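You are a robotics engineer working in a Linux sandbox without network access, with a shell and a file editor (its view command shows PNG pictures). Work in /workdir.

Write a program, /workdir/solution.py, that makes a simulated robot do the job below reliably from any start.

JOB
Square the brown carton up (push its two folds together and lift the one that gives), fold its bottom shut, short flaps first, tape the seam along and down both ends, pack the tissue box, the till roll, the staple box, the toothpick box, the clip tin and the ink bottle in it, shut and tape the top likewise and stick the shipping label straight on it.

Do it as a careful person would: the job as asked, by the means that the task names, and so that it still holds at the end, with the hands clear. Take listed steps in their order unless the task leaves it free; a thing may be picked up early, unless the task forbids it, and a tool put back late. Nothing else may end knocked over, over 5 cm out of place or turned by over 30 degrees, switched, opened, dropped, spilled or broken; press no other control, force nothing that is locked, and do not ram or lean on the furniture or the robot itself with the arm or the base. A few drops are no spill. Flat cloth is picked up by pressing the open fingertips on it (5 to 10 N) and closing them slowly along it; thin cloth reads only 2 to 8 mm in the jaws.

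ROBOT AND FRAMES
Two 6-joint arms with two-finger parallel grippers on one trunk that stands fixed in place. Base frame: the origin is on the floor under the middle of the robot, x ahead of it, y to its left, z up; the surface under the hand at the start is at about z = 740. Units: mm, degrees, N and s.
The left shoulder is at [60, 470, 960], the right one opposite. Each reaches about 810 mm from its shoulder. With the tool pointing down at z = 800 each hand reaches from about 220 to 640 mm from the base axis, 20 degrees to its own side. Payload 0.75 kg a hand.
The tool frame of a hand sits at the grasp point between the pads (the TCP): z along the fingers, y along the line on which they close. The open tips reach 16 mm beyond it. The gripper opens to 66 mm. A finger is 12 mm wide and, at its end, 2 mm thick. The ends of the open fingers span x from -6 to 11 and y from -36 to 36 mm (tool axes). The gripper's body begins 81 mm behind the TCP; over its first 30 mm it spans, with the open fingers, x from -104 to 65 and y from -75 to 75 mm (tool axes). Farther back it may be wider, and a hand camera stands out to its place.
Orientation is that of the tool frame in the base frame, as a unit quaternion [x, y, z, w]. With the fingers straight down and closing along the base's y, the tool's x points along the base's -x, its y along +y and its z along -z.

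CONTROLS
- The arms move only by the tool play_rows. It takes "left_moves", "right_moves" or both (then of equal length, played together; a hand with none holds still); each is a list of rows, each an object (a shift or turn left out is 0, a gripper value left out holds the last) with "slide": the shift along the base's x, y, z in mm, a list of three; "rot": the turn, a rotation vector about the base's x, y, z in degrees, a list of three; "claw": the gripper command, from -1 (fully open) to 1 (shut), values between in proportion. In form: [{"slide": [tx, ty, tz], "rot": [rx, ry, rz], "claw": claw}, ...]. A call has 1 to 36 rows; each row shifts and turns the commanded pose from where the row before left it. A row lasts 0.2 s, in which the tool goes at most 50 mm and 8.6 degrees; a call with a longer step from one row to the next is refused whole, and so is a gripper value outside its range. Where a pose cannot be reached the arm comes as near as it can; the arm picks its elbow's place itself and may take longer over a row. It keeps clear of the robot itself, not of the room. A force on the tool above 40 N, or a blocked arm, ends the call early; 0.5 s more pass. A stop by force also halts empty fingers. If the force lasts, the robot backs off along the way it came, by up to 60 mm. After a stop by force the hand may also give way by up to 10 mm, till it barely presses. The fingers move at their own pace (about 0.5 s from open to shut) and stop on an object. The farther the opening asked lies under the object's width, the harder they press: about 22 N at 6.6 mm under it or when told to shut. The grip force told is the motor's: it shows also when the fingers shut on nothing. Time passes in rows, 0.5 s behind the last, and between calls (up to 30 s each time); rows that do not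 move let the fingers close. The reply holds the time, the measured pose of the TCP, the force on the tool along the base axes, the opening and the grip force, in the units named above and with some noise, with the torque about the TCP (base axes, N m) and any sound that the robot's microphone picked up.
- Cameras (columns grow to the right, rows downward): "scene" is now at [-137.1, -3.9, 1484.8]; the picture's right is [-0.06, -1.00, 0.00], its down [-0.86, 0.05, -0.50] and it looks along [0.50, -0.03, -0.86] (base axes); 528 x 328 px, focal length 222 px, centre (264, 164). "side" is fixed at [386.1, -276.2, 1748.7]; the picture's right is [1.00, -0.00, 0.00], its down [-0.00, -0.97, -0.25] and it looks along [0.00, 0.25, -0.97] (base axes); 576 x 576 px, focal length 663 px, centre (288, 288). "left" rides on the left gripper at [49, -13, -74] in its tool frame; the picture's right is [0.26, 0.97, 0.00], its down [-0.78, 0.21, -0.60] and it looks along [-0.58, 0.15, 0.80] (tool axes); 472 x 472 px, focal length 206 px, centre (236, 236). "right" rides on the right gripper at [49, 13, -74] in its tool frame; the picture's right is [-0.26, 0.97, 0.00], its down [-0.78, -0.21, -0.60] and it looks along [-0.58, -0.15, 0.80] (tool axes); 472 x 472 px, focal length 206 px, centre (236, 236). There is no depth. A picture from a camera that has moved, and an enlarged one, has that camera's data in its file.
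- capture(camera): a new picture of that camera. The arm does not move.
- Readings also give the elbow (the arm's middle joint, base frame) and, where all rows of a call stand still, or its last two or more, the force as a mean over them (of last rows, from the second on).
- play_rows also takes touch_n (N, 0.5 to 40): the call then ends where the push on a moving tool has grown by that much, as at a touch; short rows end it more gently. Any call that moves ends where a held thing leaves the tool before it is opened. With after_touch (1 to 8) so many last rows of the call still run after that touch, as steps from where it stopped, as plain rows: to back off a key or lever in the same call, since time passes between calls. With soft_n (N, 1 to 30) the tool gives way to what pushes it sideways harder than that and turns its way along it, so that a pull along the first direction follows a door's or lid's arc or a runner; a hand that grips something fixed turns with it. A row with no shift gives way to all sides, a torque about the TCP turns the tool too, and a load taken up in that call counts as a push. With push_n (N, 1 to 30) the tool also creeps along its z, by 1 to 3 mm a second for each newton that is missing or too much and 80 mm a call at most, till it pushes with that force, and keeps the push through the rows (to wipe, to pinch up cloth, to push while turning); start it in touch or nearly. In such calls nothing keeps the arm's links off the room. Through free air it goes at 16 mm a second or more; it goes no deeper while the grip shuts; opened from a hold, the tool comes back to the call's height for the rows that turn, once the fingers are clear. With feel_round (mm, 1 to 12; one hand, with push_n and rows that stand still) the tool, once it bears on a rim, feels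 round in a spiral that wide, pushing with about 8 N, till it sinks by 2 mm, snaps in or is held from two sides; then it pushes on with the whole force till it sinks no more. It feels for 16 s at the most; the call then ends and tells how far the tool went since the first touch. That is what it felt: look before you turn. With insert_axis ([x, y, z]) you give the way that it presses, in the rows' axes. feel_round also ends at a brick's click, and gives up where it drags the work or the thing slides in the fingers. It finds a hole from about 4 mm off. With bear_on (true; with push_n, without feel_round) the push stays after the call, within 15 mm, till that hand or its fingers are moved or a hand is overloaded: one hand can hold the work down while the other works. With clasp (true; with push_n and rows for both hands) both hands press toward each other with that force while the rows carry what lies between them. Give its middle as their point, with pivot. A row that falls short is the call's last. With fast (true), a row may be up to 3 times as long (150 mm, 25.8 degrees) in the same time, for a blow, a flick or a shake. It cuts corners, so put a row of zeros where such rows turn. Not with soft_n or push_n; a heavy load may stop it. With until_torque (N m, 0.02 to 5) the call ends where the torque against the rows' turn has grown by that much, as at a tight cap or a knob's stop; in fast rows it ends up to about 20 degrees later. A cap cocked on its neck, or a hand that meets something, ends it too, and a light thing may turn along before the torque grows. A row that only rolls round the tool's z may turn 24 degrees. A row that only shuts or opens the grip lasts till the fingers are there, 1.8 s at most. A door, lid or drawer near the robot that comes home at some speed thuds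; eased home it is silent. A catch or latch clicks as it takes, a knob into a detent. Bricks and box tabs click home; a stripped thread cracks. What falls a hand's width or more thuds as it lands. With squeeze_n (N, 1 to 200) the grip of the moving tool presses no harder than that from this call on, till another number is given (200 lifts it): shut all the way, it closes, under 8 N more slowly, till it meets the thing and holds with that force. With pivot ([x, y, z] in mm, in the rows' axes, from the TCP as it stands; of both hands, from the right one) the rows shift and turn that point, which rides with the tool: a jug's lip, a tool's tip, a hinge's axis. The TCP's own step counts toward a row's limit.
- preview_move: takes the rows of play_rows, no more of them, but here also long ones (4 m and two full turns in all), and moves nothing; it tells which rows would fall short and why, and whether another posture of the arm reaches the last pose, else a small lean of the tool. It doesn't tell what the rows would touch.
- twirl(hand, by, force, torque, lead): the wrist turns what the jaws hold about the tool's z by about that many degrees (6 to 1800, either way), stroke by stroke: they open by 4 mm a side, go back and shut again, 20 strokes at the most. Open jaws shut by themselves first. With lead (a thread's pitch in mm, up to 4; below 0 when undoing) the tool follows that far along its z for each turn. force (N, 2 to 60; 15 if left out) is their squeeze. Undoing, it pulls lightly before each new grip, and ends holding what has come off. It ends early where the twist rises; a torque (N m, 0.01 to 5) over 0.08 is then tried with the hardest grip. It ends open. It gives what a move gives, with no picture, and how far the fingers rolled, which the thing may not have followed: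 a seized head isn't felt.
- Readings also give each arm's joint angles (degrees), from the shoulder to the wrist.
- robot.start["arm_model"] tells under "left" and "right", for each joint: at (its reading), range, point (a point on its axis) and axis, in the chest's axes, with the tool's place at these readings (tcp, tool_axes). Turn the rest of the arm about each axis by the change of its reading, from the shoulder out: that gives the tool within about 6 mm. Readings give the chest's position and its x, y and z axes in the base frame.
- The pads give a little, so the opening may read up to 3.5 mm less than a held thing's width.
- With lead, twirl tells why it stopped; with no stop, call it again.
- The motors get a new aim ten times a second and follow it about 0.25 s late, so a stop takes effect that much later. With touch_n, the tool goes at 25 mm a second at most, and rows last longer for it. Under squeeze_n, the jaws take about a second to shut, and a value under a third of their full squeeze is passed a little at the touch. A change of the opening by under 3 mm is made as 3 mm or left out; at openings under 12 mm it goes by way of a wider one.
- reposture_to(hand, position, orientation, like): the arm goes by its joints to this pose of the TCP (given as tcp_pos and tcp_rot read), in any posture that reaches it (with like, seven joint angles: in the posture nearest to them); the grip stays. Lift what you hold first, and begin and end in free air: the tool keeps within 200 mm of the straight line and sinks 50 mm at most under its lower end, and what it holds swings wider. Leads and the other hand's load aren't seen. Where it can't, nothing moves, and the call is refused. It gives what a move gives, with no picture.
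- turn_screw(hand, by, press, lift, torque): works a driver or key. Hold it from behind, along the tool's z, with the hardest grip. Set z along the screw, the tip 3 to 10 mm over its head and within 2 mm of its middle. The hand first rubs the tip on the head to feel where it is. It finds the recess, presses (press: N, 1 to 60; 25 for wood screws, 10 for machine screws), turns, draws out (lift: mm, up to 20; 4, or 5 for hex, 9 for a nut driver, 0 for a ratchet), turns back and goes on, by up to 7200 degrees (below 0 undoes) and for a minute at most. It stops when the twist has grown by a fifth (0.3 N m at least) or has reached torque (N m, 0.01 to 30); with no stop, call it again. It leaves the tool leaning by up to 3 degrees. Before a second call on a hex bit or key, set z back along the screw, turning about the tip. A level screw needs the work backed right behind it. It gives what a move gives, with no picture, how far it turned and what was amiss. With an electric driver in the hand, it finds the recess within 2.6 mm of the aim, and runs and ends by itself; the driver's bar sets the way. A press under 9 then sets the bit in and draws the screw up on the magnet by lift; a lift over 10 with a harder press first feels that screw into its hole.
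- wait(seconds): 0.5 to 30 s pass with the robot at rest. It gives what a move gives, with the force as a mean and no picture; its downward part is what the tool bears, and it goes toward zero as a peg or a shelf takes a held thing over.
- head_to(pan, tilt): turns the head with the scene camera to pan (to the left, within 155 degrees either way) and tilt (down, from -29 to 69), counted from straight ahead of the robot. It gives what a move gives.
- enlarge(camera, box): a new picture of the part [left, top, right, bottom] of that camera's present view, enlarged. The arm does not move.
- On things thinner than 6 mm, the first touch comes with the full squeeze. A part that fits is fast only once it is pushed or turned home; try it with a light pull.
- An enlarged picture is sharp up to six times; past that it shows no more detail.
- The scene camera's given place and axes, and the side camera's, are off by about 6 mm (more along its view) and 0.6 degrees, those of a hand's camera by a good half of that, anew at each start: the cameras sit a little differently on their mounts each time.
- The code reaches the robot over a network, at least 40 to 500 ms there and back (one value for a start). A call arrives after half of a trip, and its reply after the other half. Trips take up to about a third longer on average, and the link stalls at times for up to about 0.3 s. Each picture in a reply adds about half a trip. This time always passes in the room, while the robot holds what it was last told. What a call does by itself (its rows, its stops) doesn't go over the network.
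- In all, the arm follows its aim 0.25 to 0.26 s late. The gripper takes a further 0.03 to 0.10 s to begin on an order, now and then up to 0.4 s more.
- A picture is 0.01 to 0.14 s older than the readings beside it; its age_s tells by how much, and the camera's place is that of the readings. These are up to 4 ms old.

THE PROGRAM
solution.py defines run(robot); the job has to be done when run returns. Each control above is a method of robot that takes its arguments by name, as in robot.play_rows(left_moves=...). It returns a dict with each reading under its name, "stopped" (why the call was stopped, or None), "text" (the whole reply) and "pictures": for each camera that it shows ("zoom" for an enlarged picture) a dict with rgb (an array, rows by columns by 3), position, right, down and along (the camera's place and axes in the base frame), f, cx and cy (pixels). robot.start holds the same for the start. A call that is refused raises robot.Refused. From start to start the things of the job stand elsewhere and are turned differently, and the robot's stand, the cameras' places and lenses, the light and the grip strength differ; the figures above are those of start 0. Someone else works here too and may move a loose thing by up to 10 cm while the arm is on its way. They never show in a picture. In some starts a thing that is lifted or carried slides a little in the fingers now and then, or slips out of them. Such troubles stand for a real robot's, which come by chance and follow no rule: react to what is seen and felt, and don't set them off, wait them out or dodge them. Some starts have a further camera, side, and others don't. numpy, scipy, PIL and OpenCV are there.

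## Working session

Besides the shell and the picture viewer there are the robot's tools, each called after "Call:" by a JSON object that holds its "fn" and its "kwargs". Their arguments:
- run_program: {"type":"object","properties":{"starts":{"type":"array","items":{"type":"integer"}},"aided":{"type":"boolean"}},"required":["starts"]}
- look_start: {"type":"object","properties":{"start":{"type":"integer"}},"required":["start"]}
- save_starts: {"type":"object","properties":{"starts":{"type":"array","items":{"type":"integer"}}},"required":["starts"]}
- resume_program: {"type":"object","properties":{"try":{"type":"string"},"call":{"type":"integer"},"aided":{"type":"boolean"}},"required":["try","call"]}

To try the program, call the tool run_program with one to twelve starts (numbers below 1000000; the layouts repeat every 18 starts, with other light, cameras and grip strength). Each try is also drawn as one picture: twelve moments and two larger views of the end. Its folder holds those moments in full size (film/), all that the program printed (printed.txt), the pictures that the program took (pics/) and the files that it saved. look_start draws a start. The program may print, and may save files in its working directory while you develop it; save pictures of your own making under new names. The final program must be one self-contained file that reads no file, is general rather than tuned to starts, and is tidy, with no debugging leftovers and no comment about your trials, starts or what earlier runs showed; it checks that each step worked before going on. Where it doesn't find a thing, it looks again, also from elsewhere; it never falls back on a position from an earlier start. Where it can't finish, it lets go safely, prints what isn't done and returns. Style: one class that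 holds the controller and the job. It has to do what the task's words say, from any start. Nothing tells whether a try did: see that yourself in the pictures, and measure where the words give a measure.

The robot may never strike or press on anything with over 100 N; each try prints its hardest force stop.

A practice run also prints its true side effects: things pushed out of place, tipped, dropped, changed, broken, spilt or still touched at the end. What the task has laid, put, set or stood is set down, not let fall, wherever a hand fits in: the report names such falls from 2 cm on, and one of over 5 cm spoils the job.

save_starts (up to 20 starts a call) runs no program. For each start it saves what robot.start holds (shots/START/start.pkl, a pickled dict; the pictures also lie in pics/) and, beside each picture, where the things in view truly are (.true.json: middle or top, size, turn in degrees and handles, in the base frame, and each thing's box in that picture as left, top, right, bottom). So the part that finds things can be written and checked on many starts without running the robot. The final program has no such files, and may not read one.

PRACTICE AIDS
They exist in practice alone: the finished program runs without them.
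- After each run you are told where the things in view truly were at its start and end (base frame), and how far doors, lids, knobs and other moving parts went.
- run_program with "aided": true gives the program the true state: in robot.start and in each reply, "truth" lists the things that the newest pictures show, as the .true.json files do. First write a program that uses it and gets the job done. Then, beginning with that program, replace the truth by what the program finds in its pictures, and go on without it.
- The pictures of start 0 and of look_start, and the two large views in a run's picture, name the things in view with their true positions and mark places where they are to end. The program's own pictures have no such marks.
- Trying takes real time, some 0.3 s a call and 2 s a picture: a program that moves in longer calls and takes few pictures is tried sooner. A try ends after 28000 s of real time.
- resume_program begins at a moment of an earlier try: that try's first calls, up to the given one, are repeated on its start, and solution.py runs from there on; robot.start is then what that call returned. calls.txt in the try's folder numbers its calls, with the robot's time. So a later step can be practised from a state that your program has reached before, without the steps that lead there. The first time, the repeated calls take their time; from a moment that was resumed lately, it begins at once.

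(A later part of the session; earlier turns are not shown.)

View /workdir/out/ov.png

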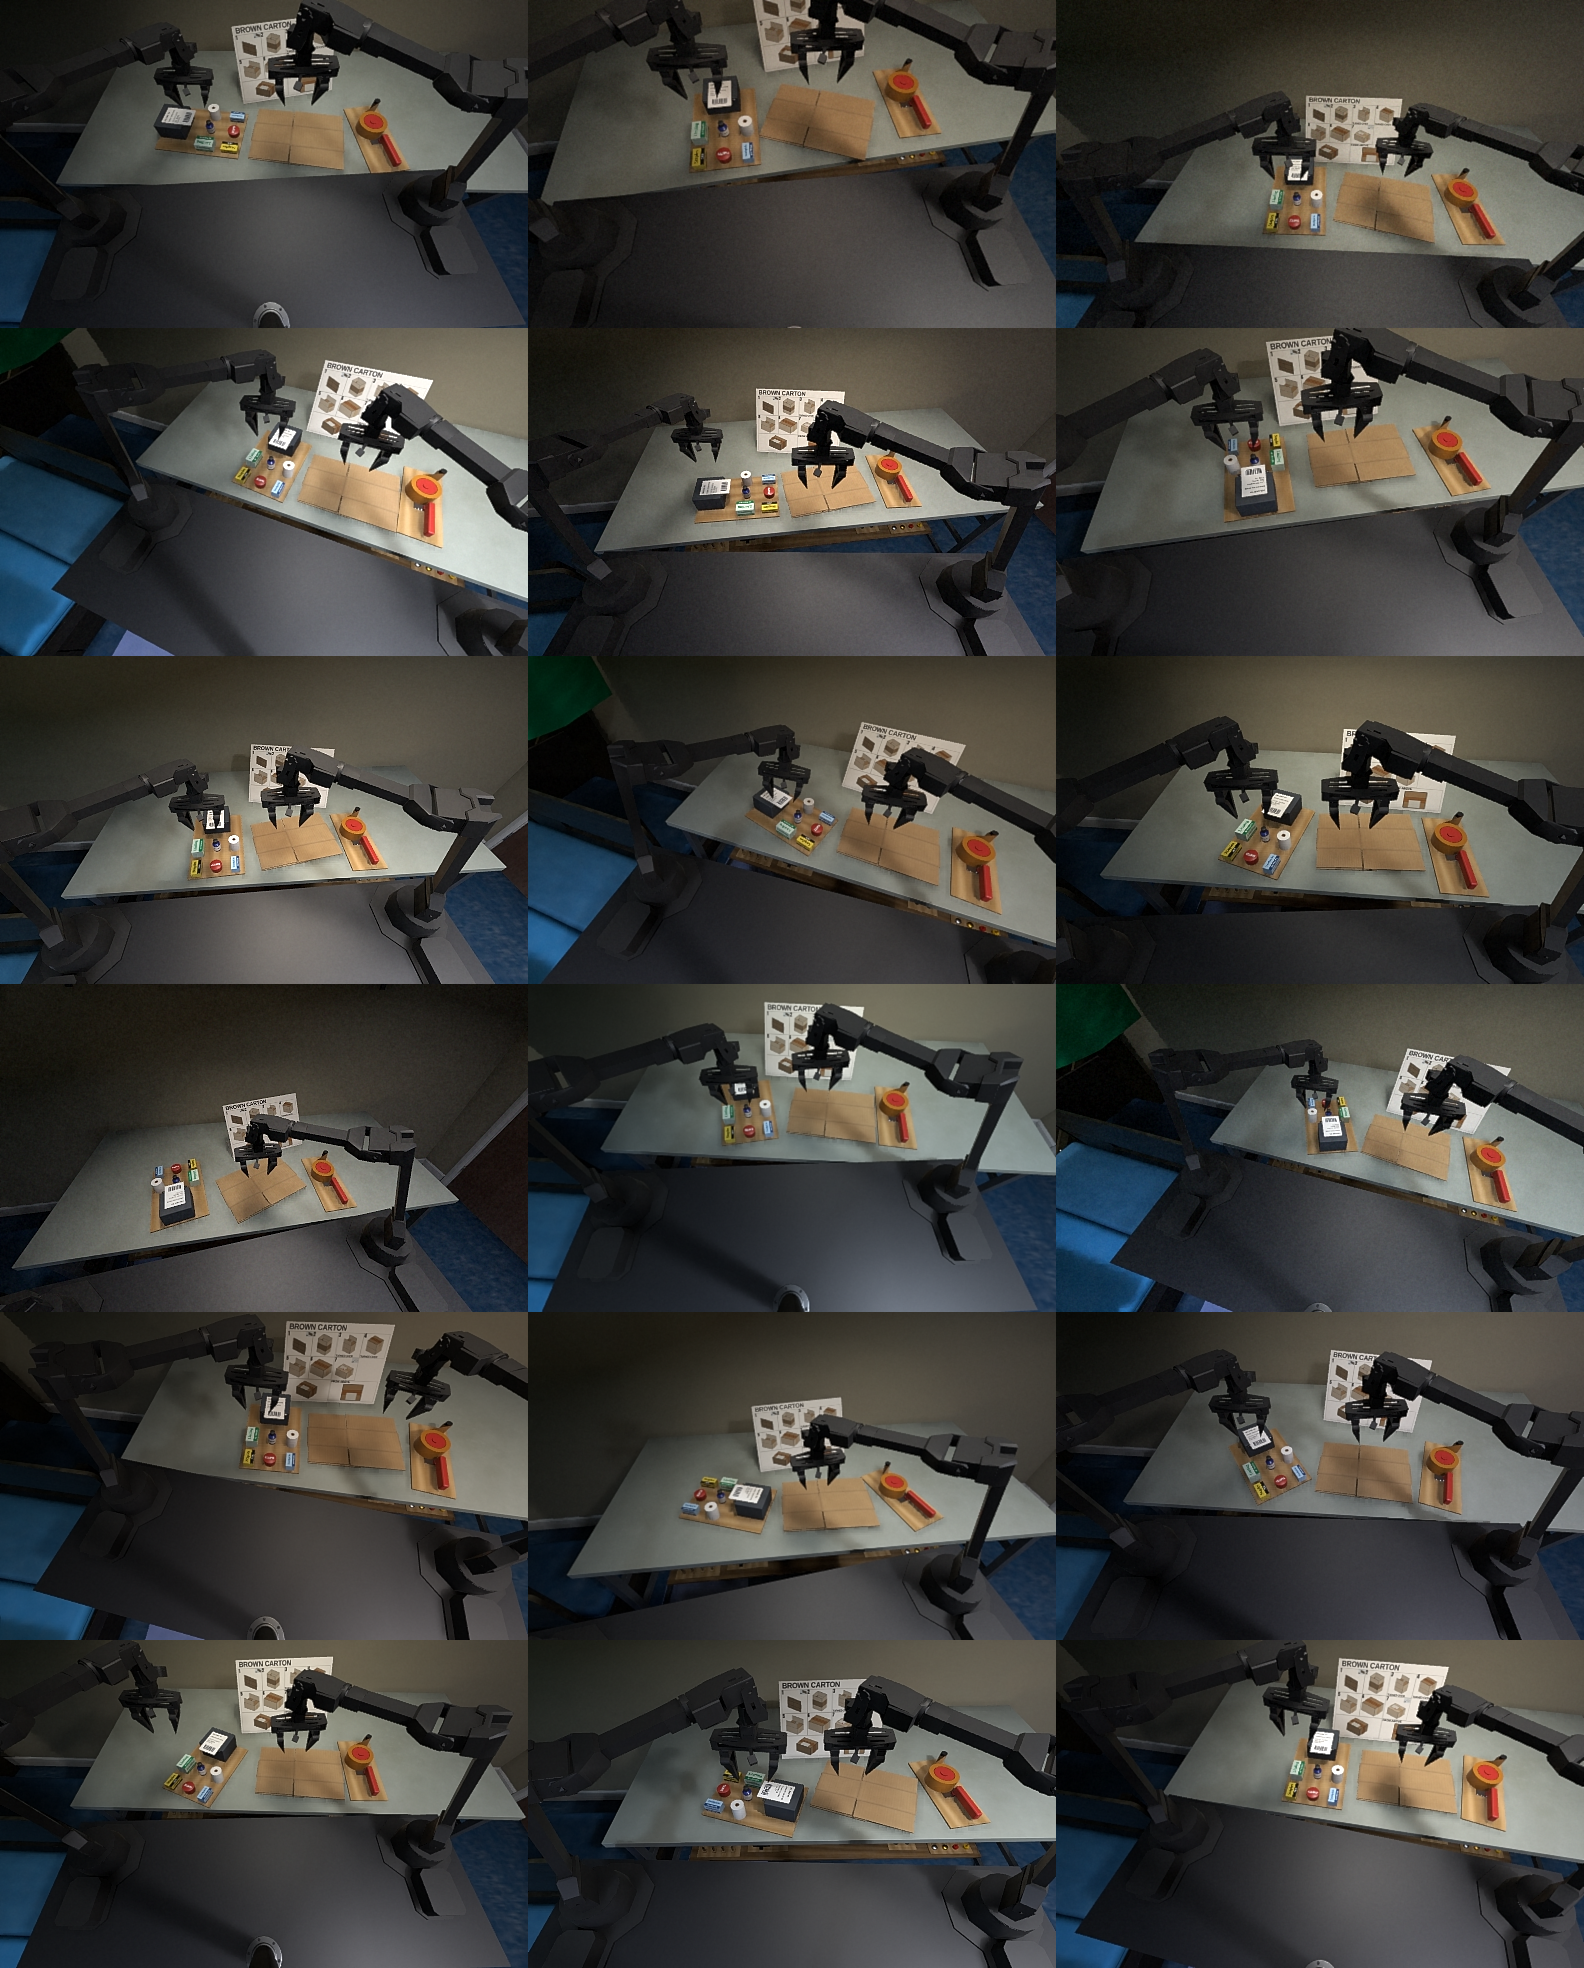

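```bash
cd /workdir; cat > solution.py <<'E'
import numpy as np, cv2, json
def run(robot):
    print([m for m in dir(robot) if not m.startswith('_')])
    r=robot.play_rows(left_moves=[{"slide":[-5,30,5]}]*10,right_moves=[{"slide":[0,-35,0]}]*10)
    print(r['text']); print(list(r.keys()), list(r['pictures']))
    print(json.dumps(r.get('truth'))[:6000])
    r=robot.head_to(pan=-5,tilt=42)
    print(r['text'], list(r['pictures']))
    r=robot.capture(camera='scene')
    print(r['text']); print(json.dumps(r.get('truth')))
    r=robot.enlarge(camera='scene',box=[195,60,335,190])
    print(r['text'],{k:(v if k!='rgb' else v.shape) for k,v in r['pictures']['zoom'].items()})
    r=robot.enlarge(camera='scene',box=[320,140,430,250])
    r=robot.enlarge(camera='side',box=[400,150,576,530])
    r=robot.enlarge(camera='side',box=[280,20,400,140])
    r=robot.capture(camera='right')
    r=robot.capture(camera='left')
    print(robot.preview_move(right_moves=[{"slide":[0,0,-200]}])['text'])
E
```

```text
(no output)
```

Call:
{"fn": "run_program", "kwargs": {"starts": [0], "aided": true}}

```text
start 0: the program ran to its end; ended at 8 s after 10 calls; force stops 0; side effects: none; picture: runs/003_start0/film.png
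truly, at the start (base frame, mm): brown carton middle [420.0, -77.0, 742.0], turned -102.0 degrees; tissue box middle [375.0, 215.0, 768.0], turned 78.0 degrees; brown carton inside top [376.0, -68.0, 823.0], turned -102.0 degrees; till roll middle [528.0, 184.0, 776.0], turned -12.0 degrees; staple box middle [355.0, 120.0, 761.0], turned 78.0 degrees; toothpick box middle [508.0, 88.0, 763.0], turned 78.0 degrees; clip tin middle [432.0, 104.0, 762.0], turned -12.0 degrees; ink bottle middle [451.0, 199.0, 779.0], turned -12.0 degrees; shipping label middle [474.0, 312.0, 823.0], turned -12.0 degrees; goods board middle [458.0, 233.0, 744.0], turned -12.0 degrees; label feeder middle [479.0, 337.0, 785.0], turned -12.0 degrees; brown carton left bottom flap middle [340.0, -34.0, 748.0], turned to 0.0 degrees (shut 90.0, open 0.0); brown carton front bottom flap middle [331.0, -58.0, 742.0], turned to 0.0 degrees (shut 90.0, open 0.0); brown carton back bottom flap middle [297.0, -214.0, 751.0], turned to 0.0 degrees (shut 90.0, open 0.0); brown carton left wall middle [425.0, -52.0, 748.0], turned to 2.0 degrees (shut 90.0, open 0.0); brown carton back wall middle [386.0, -233.0, 751.0], turned to 178.0 degrees (shut 90.0, open 0.0)
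truly, at the end (base frame, mm): tissue box middle [375.0, 215.0, 768.0], turned 78.0 degrees; brown carton inside top [376.0, -68.0, 823.0], turned -102.0 degrees; till roll middle [528.0, 184.0, 776.0], turned -12.0 degrees; staple box middle [355.0, 120.0, 761.0], turned 78.0 degrees; toothpick box middle [508.0, 88.0, 763.0], turned 78.0 degrees; clip tin middle [432.0, 104.0, 762.0], turned -12.0 degrees; ink bottle middle [451.0, 199.0, 779.0], turned -12.0 degrees; shipping label middle [474.0, 312.0, 823.0], turned -12.0 degrees; red tape gun middle [381.0, -464.0, 777.0], turned 5.0 degrees; label feeder middle [479.0, 337.0, 785.0], turned -12.0 degrees; tape gun board middle [383.0, -467.0, 744.0], turned -85.0 degrees; brown carton right bottom flap middle [296.0, -239.0, 745.0], turned to -0.0 degrees (shut 90.0, open 0.0); brown carton back bottom flap middle [297.0, -214.0, 751.0], turned to 0.0 degrees (shut 90.0, open 0.0); brown carton back wall middle [386.0, -233.0, 751.0], turned to 178.0 degrees (shut 90.0, open 0.0); goods board middle [458.0, 233.0, 744.0], turned -12.0 degrees; brown carton back top flap middle [476.0, -252.0, 751.0], turned to 0.0 degrees (shut 90.0, open 0.0)
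truly, parts that move: brown carton left bottom flap turns from 90 (shut) to 0 (open) degrees: 0 at the start, 0 to 0 on the way, 0 at the end; brown carton front bottom flap turns from 90 (shut) to 0 (open) degrees: 0 at the start, 0 to 0 on the way, 0 at the end; brown carton back bottom flap turns from 90 (shut) to 0 (open) degrees: 0 at the start, 0 to 0 on the way, 0 at the end; brown carton left wall turns from 90 (shut) to 0 (open) degrees: 2 at the start, 2 to 2 on the way, 2 at the end; brown carton back wall turns from 90 (shut) to 0 (open) degrees: 178 at the start, 178 to 178 on the way, 178 at the end; brown carton back top flap turns from 90 (shut) to 0 (open) degrees: 0 at the start, 0 to 0 on the way, 0 at the end; brown carton right bottom flap turns from 90 (shut) to 0 (open) degrees: -0 at the start, -0 to -0 on the way, -0 at the end
ide", "top": [376.0, -68.0, 823.0], "size": [198.0, 148.0], "yaw": -102.0}, {"name": "till roll", "centre": [528.0, 184.0, 776.0], "size": [45.0, 45.0, 57.0], "yaw": -12.0, "tilt": 0, "foot_top_z": [748.0, 805.0]}, {"name": "staple box", "centre": [355.0, 120.0, 761.0], "size": [64.0, 38.0, 26.0], "yaw": 78.0, "tilt": 0, "foot_top_z": [748.0, 774.0]}, {"name": "toothpick box", "centre": [508.0, 88.0, 763.0], "size": [60.0, 34.0, 30.0], "yaw": 78.0, "tilt": 0, "foot_top_z": [748.0, 778.0]}, {"name": "clip tin", "centre": [432.0, 104.0, 762.0], "size": [48.0, 47.0, 28.0], "yaw": -12.0, "tilt": 0, "foot_top_z": [748.0, 776.0]}, {"name": "ink bottle", "centre": [451.0, 199.0, 779.0], "size": [32.0, 31.0, 63.0], "yaw": -12.0, "tilt": 0, "foot_top_z": [748.0, 811.0]}, {"name": "shipping label", "centre": [474.0, 312.0, 823.0], "size": [76.0, 114.0, 0.0], "yaw": -12.0, "tilt": 0, "foot_top_z": [822.0, 824.0]}, {"name": "red tape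 gun", "centre": [381.0, -464.0, 777.0], "size": [307.0, 125.0, 58.0], "yaw": 5.0, "tilt": 0, "foot_top_z": [748.0, 806.0], "handles": [[290.0, -489.0, 777.0]]}, {"name": "label feeder", "centre": [479.0, 337.0, 785.0], "size": [120.0, 118.0, 75.0], "yaw": -12.0, "tilt": 0, "foot_top_z": [748.0, 823.0]}, {"name": "tape gun board", "centre": [383.0, -467.0, 744.0], "size": [150.0, 330.0, 8.0], "yaw": -85.0, "tilt": 0, "foot_top_z": [740.0, 748.0]}, {"name": "brown carton back bottom flap", "centre": [297.0, -214.0, 751.0], "handles": [[258.0, -241.0, 751.0]], "moves": "turns", "axis": [-0.21, -0.98, 0.0], "pivot": [337.0, -223.0, 751.0], "now": 0.0, "shut_open": [90.0, 0.0]}, {"name": "brown carton back wall", "centre": [386.0, -233.0, 751.0], "moves": "turns", "axis": [-0.98, 0.21, 0.0], "pivot": [364.0, -336.0, 749.0], "now": 178.0, "shut_open": [90.0, 0.0]}, {"name": "goods board", "centre": [458.0, 233.0, 744.0], "size": [230.0, 340.0, 8.0], "yaw": -12.0, "tilt": 0, "foot_top_z": [740.0, 748.0]}, {"name": "brown carton back top flap", "centre": [476.0, -252.0, 751.0], "handles": [[507.0, -259.0, 751.0]], "moves": "turns", "axis": [0.21, 0.98, 0.0], "pivot": [436.0, -244.0, 751.0], "now": 0.0, "shut_open": [90.0, 0.0]}]
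2.52 times; it has an f, cx and cy of its own {'position': array([-119.4,   -7.8, 1509.4]), 'right': array([-0.0889, -0.996 ,  0.    ]), 'down': array([-0.6668,  0.0595, -0.7429]), 'along': array([ 0.7399, -0.066 , -0.6694]), 'f': 559.4, 'cx': 261.5, 'cy': 262.4, 'age_s': 0.05, 'rgb': (328, 528, 3)}
every row is in reach
```

```bash
cd /workdir; ls runs/003_start0 runs/003_start0/*/; cat runs/003_start0/calls.txt; cut -c1-1200 runs/003_start0/printed.txt | head -60
```

```text
runs/003_start0:
calls.txt
film
film.png
pics
printed.txt
solution.py

runs/003_start0/film/:
00_0s.png
01_0s.png
02_0s.png
03_4s.png
04_4s.png
05_4s.png
06_4s.png
07_4s.png
08_4s.png
09_8s.png
10_8s.png
11_8s.png

runs/003_start0/pics/:
000_left.json
000_left.png
000_right.json
000_right.png
000_scene.json
000_scene.png
000_side.json
000_side.png
003_scene.json
003_scene.png
004_zoom.json
004_zoom.png
005_zoom.json
005_zoom.png
006_zoom.json
006_zoom.png
007_zoom.json
007_zoom.png
008_right.json
008_right.png
009_left.json
009_left.png
1 2.7 s play_rows
2 4.2 s head_to
3 4.5 s capture
4 5.0 s enlarge
5 5.6 s enlarge
6 6.0 s enlarge
7 6.5 s enlarge
8 7.0 s capture
9 7.4 s capture
10 8.1 s preview_move
['Refused', 'start']
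clock: 2.7
left_tcp_pos: [320.4, 494.1, 1048.1]
left_tcp_rot: [0.0, 1.0, -0.001, -0.008]
left_wrist_force: [5.7, -0.1, 0.5]
left_ft_torque: [-0.07, -0.08, 0.11]
left_opening: 65.9
left_gripper_force: 0.2
left_joint angles: [-5.3, -17.7, 0.0, 110.8, 0.0, 87.9, -5.4]
left_elbow: [25.0, 467.1, 1264.0]
right_tcp_pos: [272.6, -446.2, 1087.5]
right_tcp_rot: [-0.002, 1.0, -0.002, -0.007]
right_wrist_force: [4.3, 1.4, 3.5]
right_ft_torque: [-0.01, -0.11, -0.13]
right_opening: 65.9
right_gripper_force: 0.1
right_joint angles: [6.4, -26.7, 0.0, 110.5, -0.1, 97.1, 6.1]
right_elbow: [-21.1, -479.0, 1254.9]
left joints allow a turn about the tool's z of: [170.0, -180.0]
right joints allow a turn about the tool's z of: [170.0, -180.0]
chest position: [0.1, -0.0, 959.9]
chest axes: [[1.0, 0.0, 0.0], [0.0, 1.0, 0.0], [0.0, 0.0, 1.0]]
head pan, tilt: [-3.2, 59.7]
['stopped', 'text', 'clock', 'left_tcp_pos', 'left_tcp_rot', 'left_wrist_force', 'left_ft_torque', 'left_opening', 'left_gripper_force', 'left_joint angles', 'left_elbow', 'right_tcp_pos', 'right_tcp_rot', 'right_wrist_force', 'right_ft_torque', 'right_opening', 'right_gripper_force', 'right_joint angles', 'right_elbow', "left joints allow a turn about the tool's z of", "right joints allow a turn about the tool's z of", 'chest position', 'chest axes', 'head pan, tilt', 'truth', 'pictures'] []
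[{"name": "brown carton", "centre": [420.0, -77.0, 742.0], "size": [210.0, 101.0, 4.0], "yaw": -102.0, "tilt": 0, "foot_top_z": [740.0, 743.0]}, {"name": "tissue box", "centre": [375.0, 215.0, 768.0], "size": [70.0, 46.0, 40.0], "yaw": 78.0, "tilt": 0, "foot_top_z": [748.0, 788.0]}, {"name": "brown carton inside", "top": [376.0, -68.0, 823.0], "size": [198.0, 148.0], "yaw": -102.0}, {"name": "till roll", "centre": [528.0, 184.0, 776.0], "size": [45.0, 45.0, 57.0], "yaw": -12.0, "tilt": 0, "foot_top_z": [748.0, 805.0]}, {"name": "staple box", "centre": [355.0, 120.0, 761.0], "size": [64.0, 38.0, 26.0], "yaw": 78.0, "tilt": 0, "foot_top_z": [748.0, 774.0]}, {"name": "toothpick box", "centre": [508.0, 88.0, 763.0], "size": [60.0, 34.0, 30.0], "yaw": 78.0, "tilt": 0, "foot_top_z": [748.0, 778.0]}, {"name": "clip tin", "centre": [432.0, 104.0, 762.0], "size": [48.0, 47.0, 28.0], "yaw": -12.0, "tilt": 0, "foot_top_z": [748.0, 776.0]}, {"name": "ink bottle", "centre": [451.0, 199.0, 779.0], "size": [32.0, 31.0, 63.0], "yaw": -12.0, "tilt": 0, "foot_top_z": [748.0, 811.0]}, {"name": "shipping label", "centre": [474.0, 312.0, 823.0], "size": [76.0, 114.0, 0.0], "yaw": -12.0, "tilt": 0, "foo
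clock: 4.2
left_tcp_pos: [320.2, 494.2, 1048.4]
left_tcp_rot: [0.002, 1.0, -0.001, -0.008]
left_wrist_force: [7.0, -1.1, 1.9]
left_ft_torque: [-0.01, -0.12, 0.09]
left_opening: 65.9
left_gripper_force: 0.0
left_joint angles: [-5.4, -17.8, 0.0, 110.8, 0.0, 87.9, -5.6]
left_elbow: [25.0, 467.1, 1264.0]
right_tcp_pos: [272.3, -446.5, 1087.5]
right_tcp_rot: [-0.004, 1.0, -0.002, -0.007]
right_wrist_force: [5.5, 2.7, 3.3]
right_ft_torque: [-0.08, -0.11, -0.12]
right_opening: 65.9
right_gripper_force: 0.1
right_joint angles: [6.4, -26.7, 0.0, 110.5, -0.1, 97.1, 5.9]
right_elbow: [-21.1, -479.0, 1254.9]
chest position: [0.1, -0.0, 959.9]
chest axes: [[1.0, 0.0, 0.0], [0.0, 1.0, 0.0], [0.0, 0.0, 1.0]]
head pan, tilt: [-5.1, 42.0] []
taken
[{"name": "brown carton", "centre": [420.0, -77.0, 742.0], "size": [210.0, 101.0, 4.0], "yaw": -102.0, "tilt": 0, "foot_top_z": [740.0, 743.0]}, {"name": "tissue box", "centre": [375.0, 215.0, 768.0], "size": [70.0, 46.0, 40.0], "yaw": 78.0, "tilt": 0, "foot_top_z": [748.0, 788.0]}, {"name": "brown carton inside", "top": [376.0, -68.0, 823.0], "size": [198.0, 148.0], "yaw": -102.0}, {"name": "till roll", "centre": [528.0, 184.0, 776.0], "size": [45.0, 45.0, 57.0], "yaw": -12.0, "tilt": 0, "foot_top_z": [748.0, 805.0]}, {"name": "staple box", "centre": [355.0, 120.0, 761.0], "size": [64.0, 38.0, 26.0], "yaw": 78.0, "tilt": 0, "foot_top_z": [748.0, 774.0]}, {"name": "toothpick box", "centre": [508.0, 88.0, 763.0], "size": [60.0, 34.0, 30.0], "yaw": 78.0, "tilt": 0, "foot_top_z": [748.0, 778.0]}, {"name": "clip tin", "centre": [432.0, 104.0, 762.0], "size": [48.0, 47.0, 28.0], "yaw": -12.0, "tilt": 0, "foot_top_z": [748.0, 776.0]}, {"name": "ink bottle", "centre": [451.0, 199.0, 779.0], "size": [32.0, 31.0, 63.0], "yaw": -12.0, "tilt": 0, "foot_top_z":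 [748.0, 811.0]}, {"name": "shipping label", "centre": [474.0, 312.0, 823.0], "size": [76.0, 114.0, 0.0], "yaw": -12.0, "tilt": 0, "foo
2.52 times; it has an f, cx and cy of its own {'position': array([-119.4,   -7.8, 1509.4]), 'right': array([-0.0889, -0.996 ,  0.    ]), 'down': array([-0.6668,  0.0595, -0.7429]), 'along': array([ 0.7399, -0.066 , -0.6694]), 'f': 559.4, 'cx': 261.5, 'cy': 262.4, 'age_s': 0.05, 'rgb': (328, 528, 3)}
every row is in reach
```

```bash
cd /workdir; cat > tools/mont.py <<'E'
import sys,cv2,numpy as np
def mont(files,out,cols=2,scale=1.0,label=True):
    ims=[]
    for f in files:
        im=cv2.imread(f) if isinstance(f,str) else f
        im=cv2.resize(im,None,fx=scale,fy=scale,interpolation=cv2.INTER_CUBIC if scale>1 else cv2.INTER_AREA)
        if label and isinstance(f,str): cv2.putText(im,f.split('/')[-1][:-4],(4,14),0,0.45,(0,255,255),1)
        ims.append(im)
    H=max(i.shape[0] for i in ims);W=max(i.shape[1] for i in ims)
    ims=[cv2.copyMakeBorder(i,0,H-i.shape[0],0,W-i.shape[1],0) for i in ims]
    while len(ims)%cols: ims.append(ims[0]*0)
    cv2.imwrite(out,np.vstack([np.hstack(ims[i:i+cols]) for i in range(0,len(ims),cols)]))
if __name__=='__main__':
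    mont(sys.argv[3:],'out/m.png',int(sys.argv[1]),float(sys.argv[2]))
E
P=runs/003_start0/pics; python3 tools/mont.py 2 1.3 $P/004* $P/005*g $P/006*g $P/007*g $P/008*g 2>/dev/null || python3 tools/mont.py 2 1.3 $P/004*g $P/005*g $P/006*g $P/007*g $P/008*g $P/003*g
```

```text
(no output)
```

View /workdir/out/m.png

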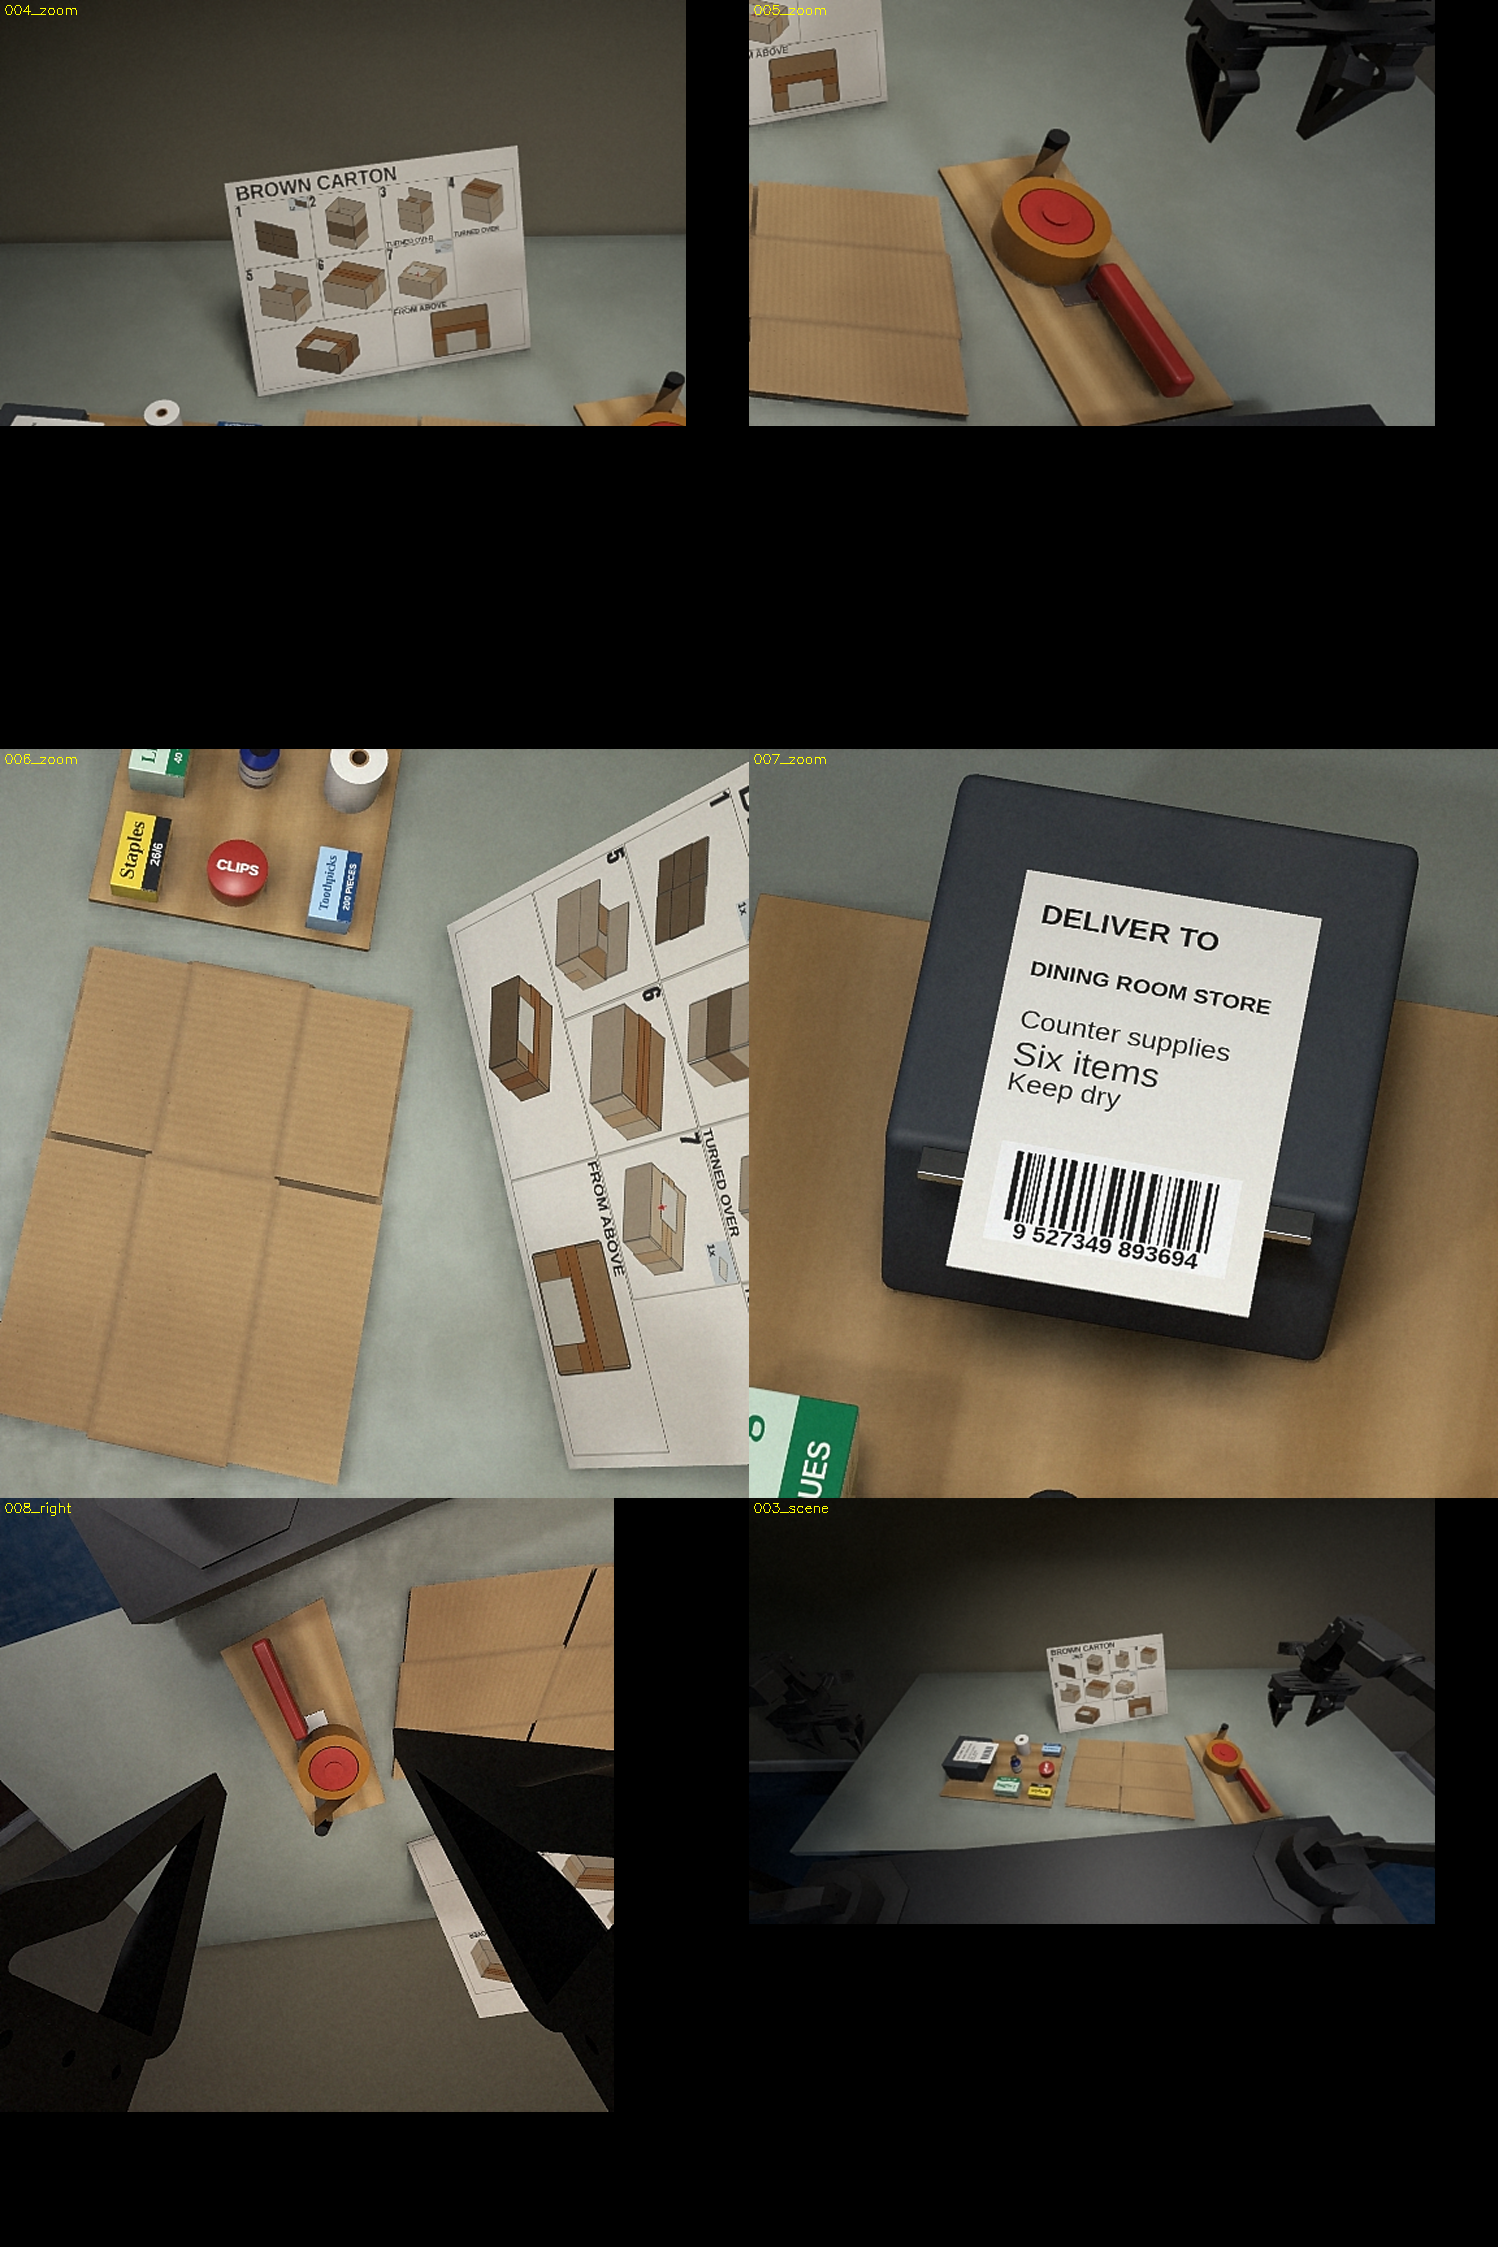

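```bash
cd /workdir; cat > lib0.py <<'E'
import numpy as np, cv2, json, math
from scipy.spatial.transform import Rotation as Rot
np.set_printoptions(precision=1,suppress=True,linewidth=200)
A=lambda *v: np.array(v,float)
def rv(v): return Rot.from_rotvec(np.radians(np.asarray(v,float))).as_matrix()
def Rz(a): return rv([0,0,a])
def Ry(a): return rv([0,a,0])
def Rx(a): return rv([a,0,0])
def logR(R): return np.degrees(Rot.from_matrix(R).as_rotvec())
def unit(v): v=np.asarray(v,float); return v/np.linalg.norm(v)
DOWN=np.diag([-1.,1,-1])
def frame(z,y):
    z=unit(z); y=np.asarray(y,float); y=unit(y-z*(y@z)); return np.column_stack([np.cross(y,z),y,z])
class Base:
    def __init__(s,robot):
        s.r=robot; s.last=robot.start; s.n=0
        s.cmd={h:s.meas(h) for h in ('left','right')}
    def meas(s,h): return np.array(s.last[h+'_tcp_pos'],float),Rot.from_quat(s.last[h+'_tcp_rot']).as_matrix()
    def call(s,name,**k):
        r=getattr(s.r,name)(**k); s.n+=1
        if 'left_tcp_pos' in r: s.last=r
        s.reply=r
        return r
    def show(s,tag='',hs=('left','right')):
        o=f'[{s.n}] t={s.last["clock"]} {tag}'
        for h in hs:
            p,R=s.meas(h); cp,cR=s.cmd[h]
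            o+=f'\n    {h[0]} p={p} e={p-cp} er={logR(R@cR.T)} F={np.array(s.last[h+"_wrist_force"])} op={s.last[h+"_opening"]} q={np.delete(np.round(s.last[h+"_joint angles"]),2).astype(int)}'
        if s.last['stopped']: o+='\n    STOP '+str(s.last['stopped'])
        print(o)
    def truth(s,*keys):
        for t in s.reply.get('truth',[]):
            if any(k in t['name'] for k in keys): print('     ',{k:v for k,v in t.items() if k not in('box','moves','shut_open')})
    def path(s,paths,v=25,w=6,claw=None,hold=0,**kw):
        n=len(next(iter(paths.values()))); rows={h:[] for h in paths}
        for i in range(n):
            m=1
            for h in paths:
                p,R=paths[h][i]; cp,cR=s.cmd[h]
                m=max(m,math.ceil(np.linalg.norm(p-cp)/v),math.ceil(np.linalg.norm(logR(R@cR.T))/w))
            for h in paths:
                p,R=paths[h][i]; cp,cR=s.cmd[h]
                rows[h]+=[{'slide':((p-cp)/m).tolist(),'rot':(logR(R@cR.T)/m).tolist()} for _ in range(m)]
                s.cmd[h]=(np.array(p,float),R)
        for h in rows:
            rows[h]+=[{} for _ in range(hold)]
            if claw and h in claw: rows[h][0]['claw']=claw[h]
        N=len(next(iter(rows.values())))
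        for i in range(0,N,36):
            r=s.call('play_rows',**{h+'_moves':rows[h][i:i+36] for h in rows},**kw)
            if r['stopped']:
                print('stopped:',r['stopped'])
                for h in rows: s.cmd[h]=s.meas(h)
                break
        return r
    def go(s,h,p=None,R=None,claw=None,**kw):
        p=s.cmd[h][0] if p is None else np.asarray(p,float); R=s.cmd[h][1] if R is None else R
        return s.path({h:[(p,R)]},claw=None if claw is None else {h:claw},**kw)
    def cap(s,c): return s.call('capture',camera=c)['pictures'][c]
    def zoom(s,c,box): return s.call('enlarge',camera=c,box=[int(b) for b in box])['pictures']['zoom']
    def camnow(s,h):
        p,R=s.meas(h); g=1 if h=='right' else -1
        return dict(position=p+R@A(49,13*g,-74),right=R@unit([-.26*g,.97,0]),down=R@unit([-.78,-.21*g,-.6]),along=R@unit([-.58,-.15*g,.8]),f=205.5,cx=236,cy=236)
    def zoomat(s,c,P,half,cam=None):
        cam=cam or s.camnow(c); u,v=proj(cam,P); W,H=2*cam['cx'],2*cam['cy']; hx=half*W/H
        u=np.clip(u,hx,W-hx); v=np.clip(v,half,H-half)
        return s.zoom(c,[u-hx,v-half,u+hx,v+half])
def proj(c,P):
    d=np.asarray(P,float)-c['position']; z=d@np.asarray(c['along'])
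    return np.stack([c['cx']+c['f']*(d@np.asarray(c['right']))/z,c['cy']+c['f']*(d@np.asarray(c['down']))/z],-1)
def ray(c,uv):
    uv=np.asarray(uv,float)
    return np.asarray(c['along'])+((uv[...,:1]-c['cx'])*np.asarray(c['right'])+(uv[...,1:]-c['cy'])*np.asarray(c['down']))/c['f']
def onz(c,uv,z):
    d=ray(c,uv); return np.asarray(c['position'])+d*((z-c['position'][2])/d[...,2:])
E
cat > tools/kin.py <<'E'
import numpy as np
from scipy.spatial.transform import Rotation as Rot
U=np.hypot(60,300); DEL=np.degrees(np.arctan2(60,300)); F=300.; W=199.7
LIM=np.array([[-175,175],[-104,70],[2,178],[-175,175],[-105,126],[-175,175]])
def rv(v): return Rot.from_rotvec(np.radians(np.asarray(v,float))).as_matrix()
if __name__=='__main__':
    import pickle
    for s in (0,1,9):
      st=pickle.load(open(f'shots/{s}/start.pkl','rb'))
      for h in('left','right'):
        m=st['arm_model'][h]; P=np.array(m['point']); 
        u=P[3]-P[1]; f=P[5]-P[3]; w=np.array(m['tcp'])-P[5]
        el=lambda v:np.degrees(np.arctan2(np.hypot(v[0],v[1]),v[2]))
        print(h,m['at'],np.linalg.norm(u),np.linalg.norm(f),np.linalg.norm(w),'az',np.degrees(np.arctan2(f[1],f[0])),el(u),el(f),el(w))
E
python3 tools/kin.py
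cat > e.py <<'E'
def run(robot):
    b=Base(robot)
    b.path({'left':[(A(320,450,1050),DOWN)],'right':[(A(330,-450,1050),DOWN)]},v=40); b.show()
    b.call('head_to',pan=-5,tilt=42)
    b.zoom('scene',[250,124,332,178]); b.zoom('scene',[250,150,332,204])
    G=A(450,-455,777)
    for p,R in [(A(440,-465,900),DOWN@Rz(0)),(A(400,-465,880),Ry(25)@DOWN),(A(450,-380,860),Rz(-90)@DOWN),(A(450,-540,860),Rz(90)@DOWN),(A(560,-455,870),Rz(165)@DOWN)]:
        b.go('right',b.cmd['right'][0]*A(1,1,0)+A(0,0,930))
        b.go('right',A(p[0],p[1],930),R,w=8); b.go('right',p,R); b.show('',['right'])
        b.cap('right'); b.truth('gun')
    b.go('right',A(450,-455,950),DOWN,w=8); b.show()
    for i in range(6):
        b.go('right',b.cmd['right'][0]+A(0,0,-1)); b.show('',['right'])
    for i in range(4):
        b.go('right',b.cmd['right'][0]+A(2,0,0)); b.show('',['right'])
E
cat lib0.py e.py > solution.py
```

```text
left [41.48, 11.96, 0.0, 86.75, 0.05, 82.62, 41.33] 305.90442952007083 300.02674880750214 199.7531977215884 az -41.47309231964252 23.184577083090545 98.72274088719205 178.67764849152326
right [60.35, 15.41, 0.0, 65.17, 0.14, 100.59, 59.83] 305.8644144061221 299.9926832441085 199.74050665801366 az 60.35117188970847 26.637611792410603 80.57998097762497 178.8460815879467
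left [50.44, 8.79, 0.0, 81.0, 0.04, 91.43, 50.13] 305.8760206358125 300.0335147945976 199.74526277236214 az -50.4364913164709 20.016117128592605 89.78993847170598 178.78022939534353
right [52.45, 19.26, 0.0, 65.96, 0.02, 96.19, 52.03] 305.88089185171407 299.9847329448617 199.75867941093324 az 52.44776817699308 30.48371889959887 85.21956430950921 178.61120448404267
left [-50.47, 3.53, 0.01, 101.89, -0.14, 76.17, -50.32] 305.8918272853984 299.98308285635045 199.67425973319646 az 50.45826415026437 14.75842076709042 105.42727302378674 178.43733191817242
right [52.49, 19.24, 0.0, 76.44, 0.03, 85.66, 52.17] 305.8190968530252 300.0027333208816 199.7534980920234 az 52.48523537665839 30.46404584475711 95.66234463186485 178.67392137887
```

Call:
{"fn": "run_program", "kwargs": {"starts": [0], "aided": true}}

```text
start 0: the program ran to its end; ended at 51 s after 35 calls; force stops 0; side effects: none; picture: runs/004_start0/film.png
truly, at the start (base frame, mm): brown carton middle [420.0, -77.0, 742.0], turned -102.0 degrees; tissue box middle [375.0, 215.0, 768.0], turned 78.0 degrees; brown carton inside top [376.0, -68.0, 823.0], turned -102.0 degrees; till roll middle [528.0, 184.0, 776.0], turned -12.0 degrees; staple box middle [355.0, 120.0, 761.0], turned 78.0 degrees; toothpick box middle [508.0, 88.0, 763.0], turned 78.0 degrees; clip tin middle [432.0, 104.0, 762.0], turned -12.0 degrees; ink bottle middle [451.0, 199.0, 779.0], turned -12.0 degrees; shipping label middle [474.0, 312.0, 823.0], turned -12.0 degrees; goods board middle [458.0, 233.0, 744.0], turned -12.0 degrees; label feeder middle [479.0, 337.0, 785.0], turned -12.0 degrees; brown carton left bottom flap middle [340.0, -34.0, 748.0], turned to 0.0 degrees (shut 90.0, open 0.0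); brown carton front bottom flap middle [331.0, -58.0, 742.0], turned to 0.0 degrees (shut 90.0, open 0.0); brown carton back bottom flap middle [297.0, -214.0, 751.0], turned to 0.0 degrees (shut 90.0, open 0.0); brown carton left wall middle [425.0, -52.0, 748.0], turned to 2.0 degrees (shut 90.0, open 0.0); brown carton back wall middle [386.0, -233.0, 751.0], turned to 178.0 degrees (shut 90.0, open 0.0)
truly, at the end (base frame, mm): brown carton middle [420.0, -77.0, 742.0], turned -102.0 degrees; tissue box middle [375.0, 215.0, 768.0], turned 78.0 degrees; brown carton inside top [376.0, -68.0, 823.0], turned -102.0 degrees; till roll middle [528.0, 184.0, 776.0], turned -12.0 degrees; staple box middle [355.0, 120.0, 761.0], turned 78.0 degrees; toothpick box middle [508.0, 88.0, 763.0], turned 78.0 degrees; clip tin middle [432.0, 104.0, 762.0], turned -12.0 degrees; ink bottle middle [451.0, 199.0, 779.0], turned -12.0 degrees; shipping label middle [474.0, 312.0, 823.0], turned -12.0 degrees; red tape gun middle [381.0, -464.0, 777.0], turned 5.0 degrees; tape gun board middle [383.0, -467.0, 744.0], turned -85.0 degrees; brown carton right top flap middle [467.0, -276.0, 745.0], turned to -0.0 degrees (shut 90.0, open 0.0); brown carton back top flap middle [476.0, -252.0, 751.0], turned to 0.0 degrees (shut 90.0, open 0.0); brown carton right wall middle [381.0, -258.0, 745.0], turned to 2.0 degrees (shut 90.0, open 0.0); brown carton back wall middle [386.0, -233.0, 751.0], turned to 178.0 degrees (shut 90.0, open 0.0); label feeder middle [479.0, 337.0, 785.0], turned -12.0 degrees
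truly, parts that move: brown carton left bottom flap turns from 90 (shut) to 0 (open) degrees: 0 at the start, 0 to 0 on the way, 0 at the end; brown carton front bottom flap turns from 90 (shut) to 0 (open) degrees: 0 at the start, 0 to 0 on the way, 0 at the end; brown carton back bottom flap turns from 90 (shut) to 0 (open) degrees: 0 at the start, 0 to 0 on the way, 0 at the end; brown carton left wall turns from 90 (shut) to 0 (open) degrees: 2 at the start, 2 to 2 on the way, 2 at the end; brown carton back wall turns from 90 (shut) to 0 (open) degrees: 178 at the start, 178 to 178 on the way, 178 at the end; brown carton back top flap turns from 90 (shut) to 0 (open) degrees: 0 at the start, 0 to 0 on the way, 0 at the end; brown carton right top flap turns from 90 (shut) to 0 (open) degrees: -0 at the start, -0 to -0 on the way, -0 at the end; brown carton right wall turns from 90 (shut) to 0 (open) degrees: 2 at the start, 2 to 2 on the way, 2 at the end
 r p=[ 448.8 -538.8  865.9] e=[-1.2  1.2  5.9] er=[0.6 1.5 0. ] F=[0.7 0.1 3.1] op=65.9 q=[ -10   18  105    0   59 -100]
      {'name': 'red tape gun', 'centre': [381.0, -464.0, 777.0], 'size': [307.0, 125.0, 58.0], 'yaw': 5.0, 'tilt': 0, 'foot_top_z': [748.0, 806.0], 'handles': [[290.0, -489.0, 777.0]]}
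      {'name': 'tape gun board', 'centre': [383.0, -467.0, 744.0], 'size': [150.0, 330.0, 8.0], 'yaw': -85.0, 'tilt': 0, 'foot_top_z': [740.0, 748.0]}
[23] t=35.7 
    r p=[ 559.3 -457.6  873.8] e=[-0.7 -2.6  3.8] er=[-0.9  1.6  0.1] F=[ 0.6 -0.3  2.8] op=65.9 q=[   2   35   74   -1   73 -163]
      {'name': 'red tape gun', 'centre': [381.0, -464.0, 777.0], 'size': [307.0, 125.0, 58.0], 'yaw': 5.0, 'tilt': 0, 'foot_top_z': [748.0, 806.0], 'handles': [[290.0, -489.0, 777.0]]}
      {'name': 'tape gun board', 'centre': [383.0, -467.0, 744.0], 'size': [150.0, 330.0, 8.0], 'yaw': -85.0, 'tilt': 0, 'foot_top_z': [740.0, 748.0]}
[25] t=41.2 
    l p=[ 321.7  447.5 1052.4] e=[ 1.7 -2.5  2.4] er=[-0.5 -0.1  0.2] F=[ 6.3 -1.7  2.4] op=65.9 q=[  4 -18 110   0  88   5]
    r p=[ 451.1 -456.   947.5] e=[ 1.1 -1.  -2.5] er=[1.1 0.9 0.7] F=[ 9.6 -0.5 -1.3] op=65.9 q=[ 1 10 99  1 72  0]
[26] t=42.2 
    r p=[ 450.1 -456.4  946.8] e=[ 0.1 -1.4 -2.2] er=[1.1 1.1 0.2] F=[ 9.6 -0.2  0.3] op=65.9 q=[ 1 10 99  1 72  1]
[27] t=43.2 
    r p=[ 450.3 -456.4  946.7] e=[ 0.3 -1.4 -1.3] er=[1.1 1.  0.3] F=[8.6 0.  0.1] op=65.9 q=[ 1 10 99  1 72  1]
[28] t=44.2 
    r p=[ 450.6 -456.4  946.4] e=[ 0.6 -1.4 -0.6] er=[1.1 0.9 0.3] F=[7.  0.  1.1] op=65.9 q=[ 1 10 99  1 72  1]
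[29] t=45.2 
    r p=[ 450.1 -456.4  945.5] e=[ 0.1 -1.4 -0.5] er=[1.1 1.  0.3] F=[ 8.3  0.9 -0.2] op=65.9 q=[ 1 10 99  1 72  1]
[30] t=46.2 
    r p=[ 450.5 -456.5  945. ] e=[ 0.5 -1.5  0. ] er=[1.1 0.8 0.2] F=[ 7.4 -1.3  1. ] op=65.9 q=[  1  10 100   1  71   1]
[31] t=47.2 
    r p=[ 450.1 -456.5  944.5] e=[ 0.1 -1.5  0.5] er=[1.1 0.9 0.2] F=[ 6.1 -0.4  1.2] op=65.9 q=[  1  10 100   1  71   1]
[32] t=48.2 
    r p=[ 450.1 -456.5  944.5] e=[-1.9 -1.5  0.5] er=[1.1 0.9 0.2] F=[ 2.3 -1.2 -0.2] op=65.9 q=[  1  10 100   1  71   1]
[33] t=49.2 
    r p=[ 450.1 -456.5  944.6] e=[-3.9 -1.5  0.6] er=[1.1 0.9 0.2] F=[-7.1 -0.9 -2.3] op=65.9 q=[  1  10 100   1  71   1]
[34] t=50.3 
    r p=[ 451.9 -456.4  945.4] e=[-4.1 -1.4  1.4] er=[1.1 0.6 0.2] F=[-8.9 -0.5 -1.4] op=65.9 q=[ 1 10 99  1 71  1]
[35] t=51.3 
    r p=[ 453.8 -456.4  945.4] e=[-4.2 -1.4  1.4] er=[1.1 0.6 0.2] F=[-7.7 -0.2 -1.4] op=65.9 q=[ 1 10 99  1 71  1]
```

```bash
cd /workdir; P=runs/004_start0/pics; ls $P/*.png | tr '\n' ' '; python3 tools/mont.py 1 2.0 $P/003*g $P/004*g; cp out/m.png out/m2.png;  python3 tools/mont.py 3 1.2 $(ls $P/*right.png | tail -5)
```

```text
runs/004_start0/pics/000_left.png runs/004_start0/pics/000_right.png runs/004_start0/pics/000_scene.png runs/004_start0/pics/000_side.png runs/004_start0/pics/003_zoom.png runs/004_start0/pics/004_zoom.png runs/004_start0/pics/009_right.png runs/004_start0/pics/014_right.png runs/004_start0/pics/019_right.png runs/004_start0/pics/024_right.png runs/004_start0/pics/029_right.png 
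```

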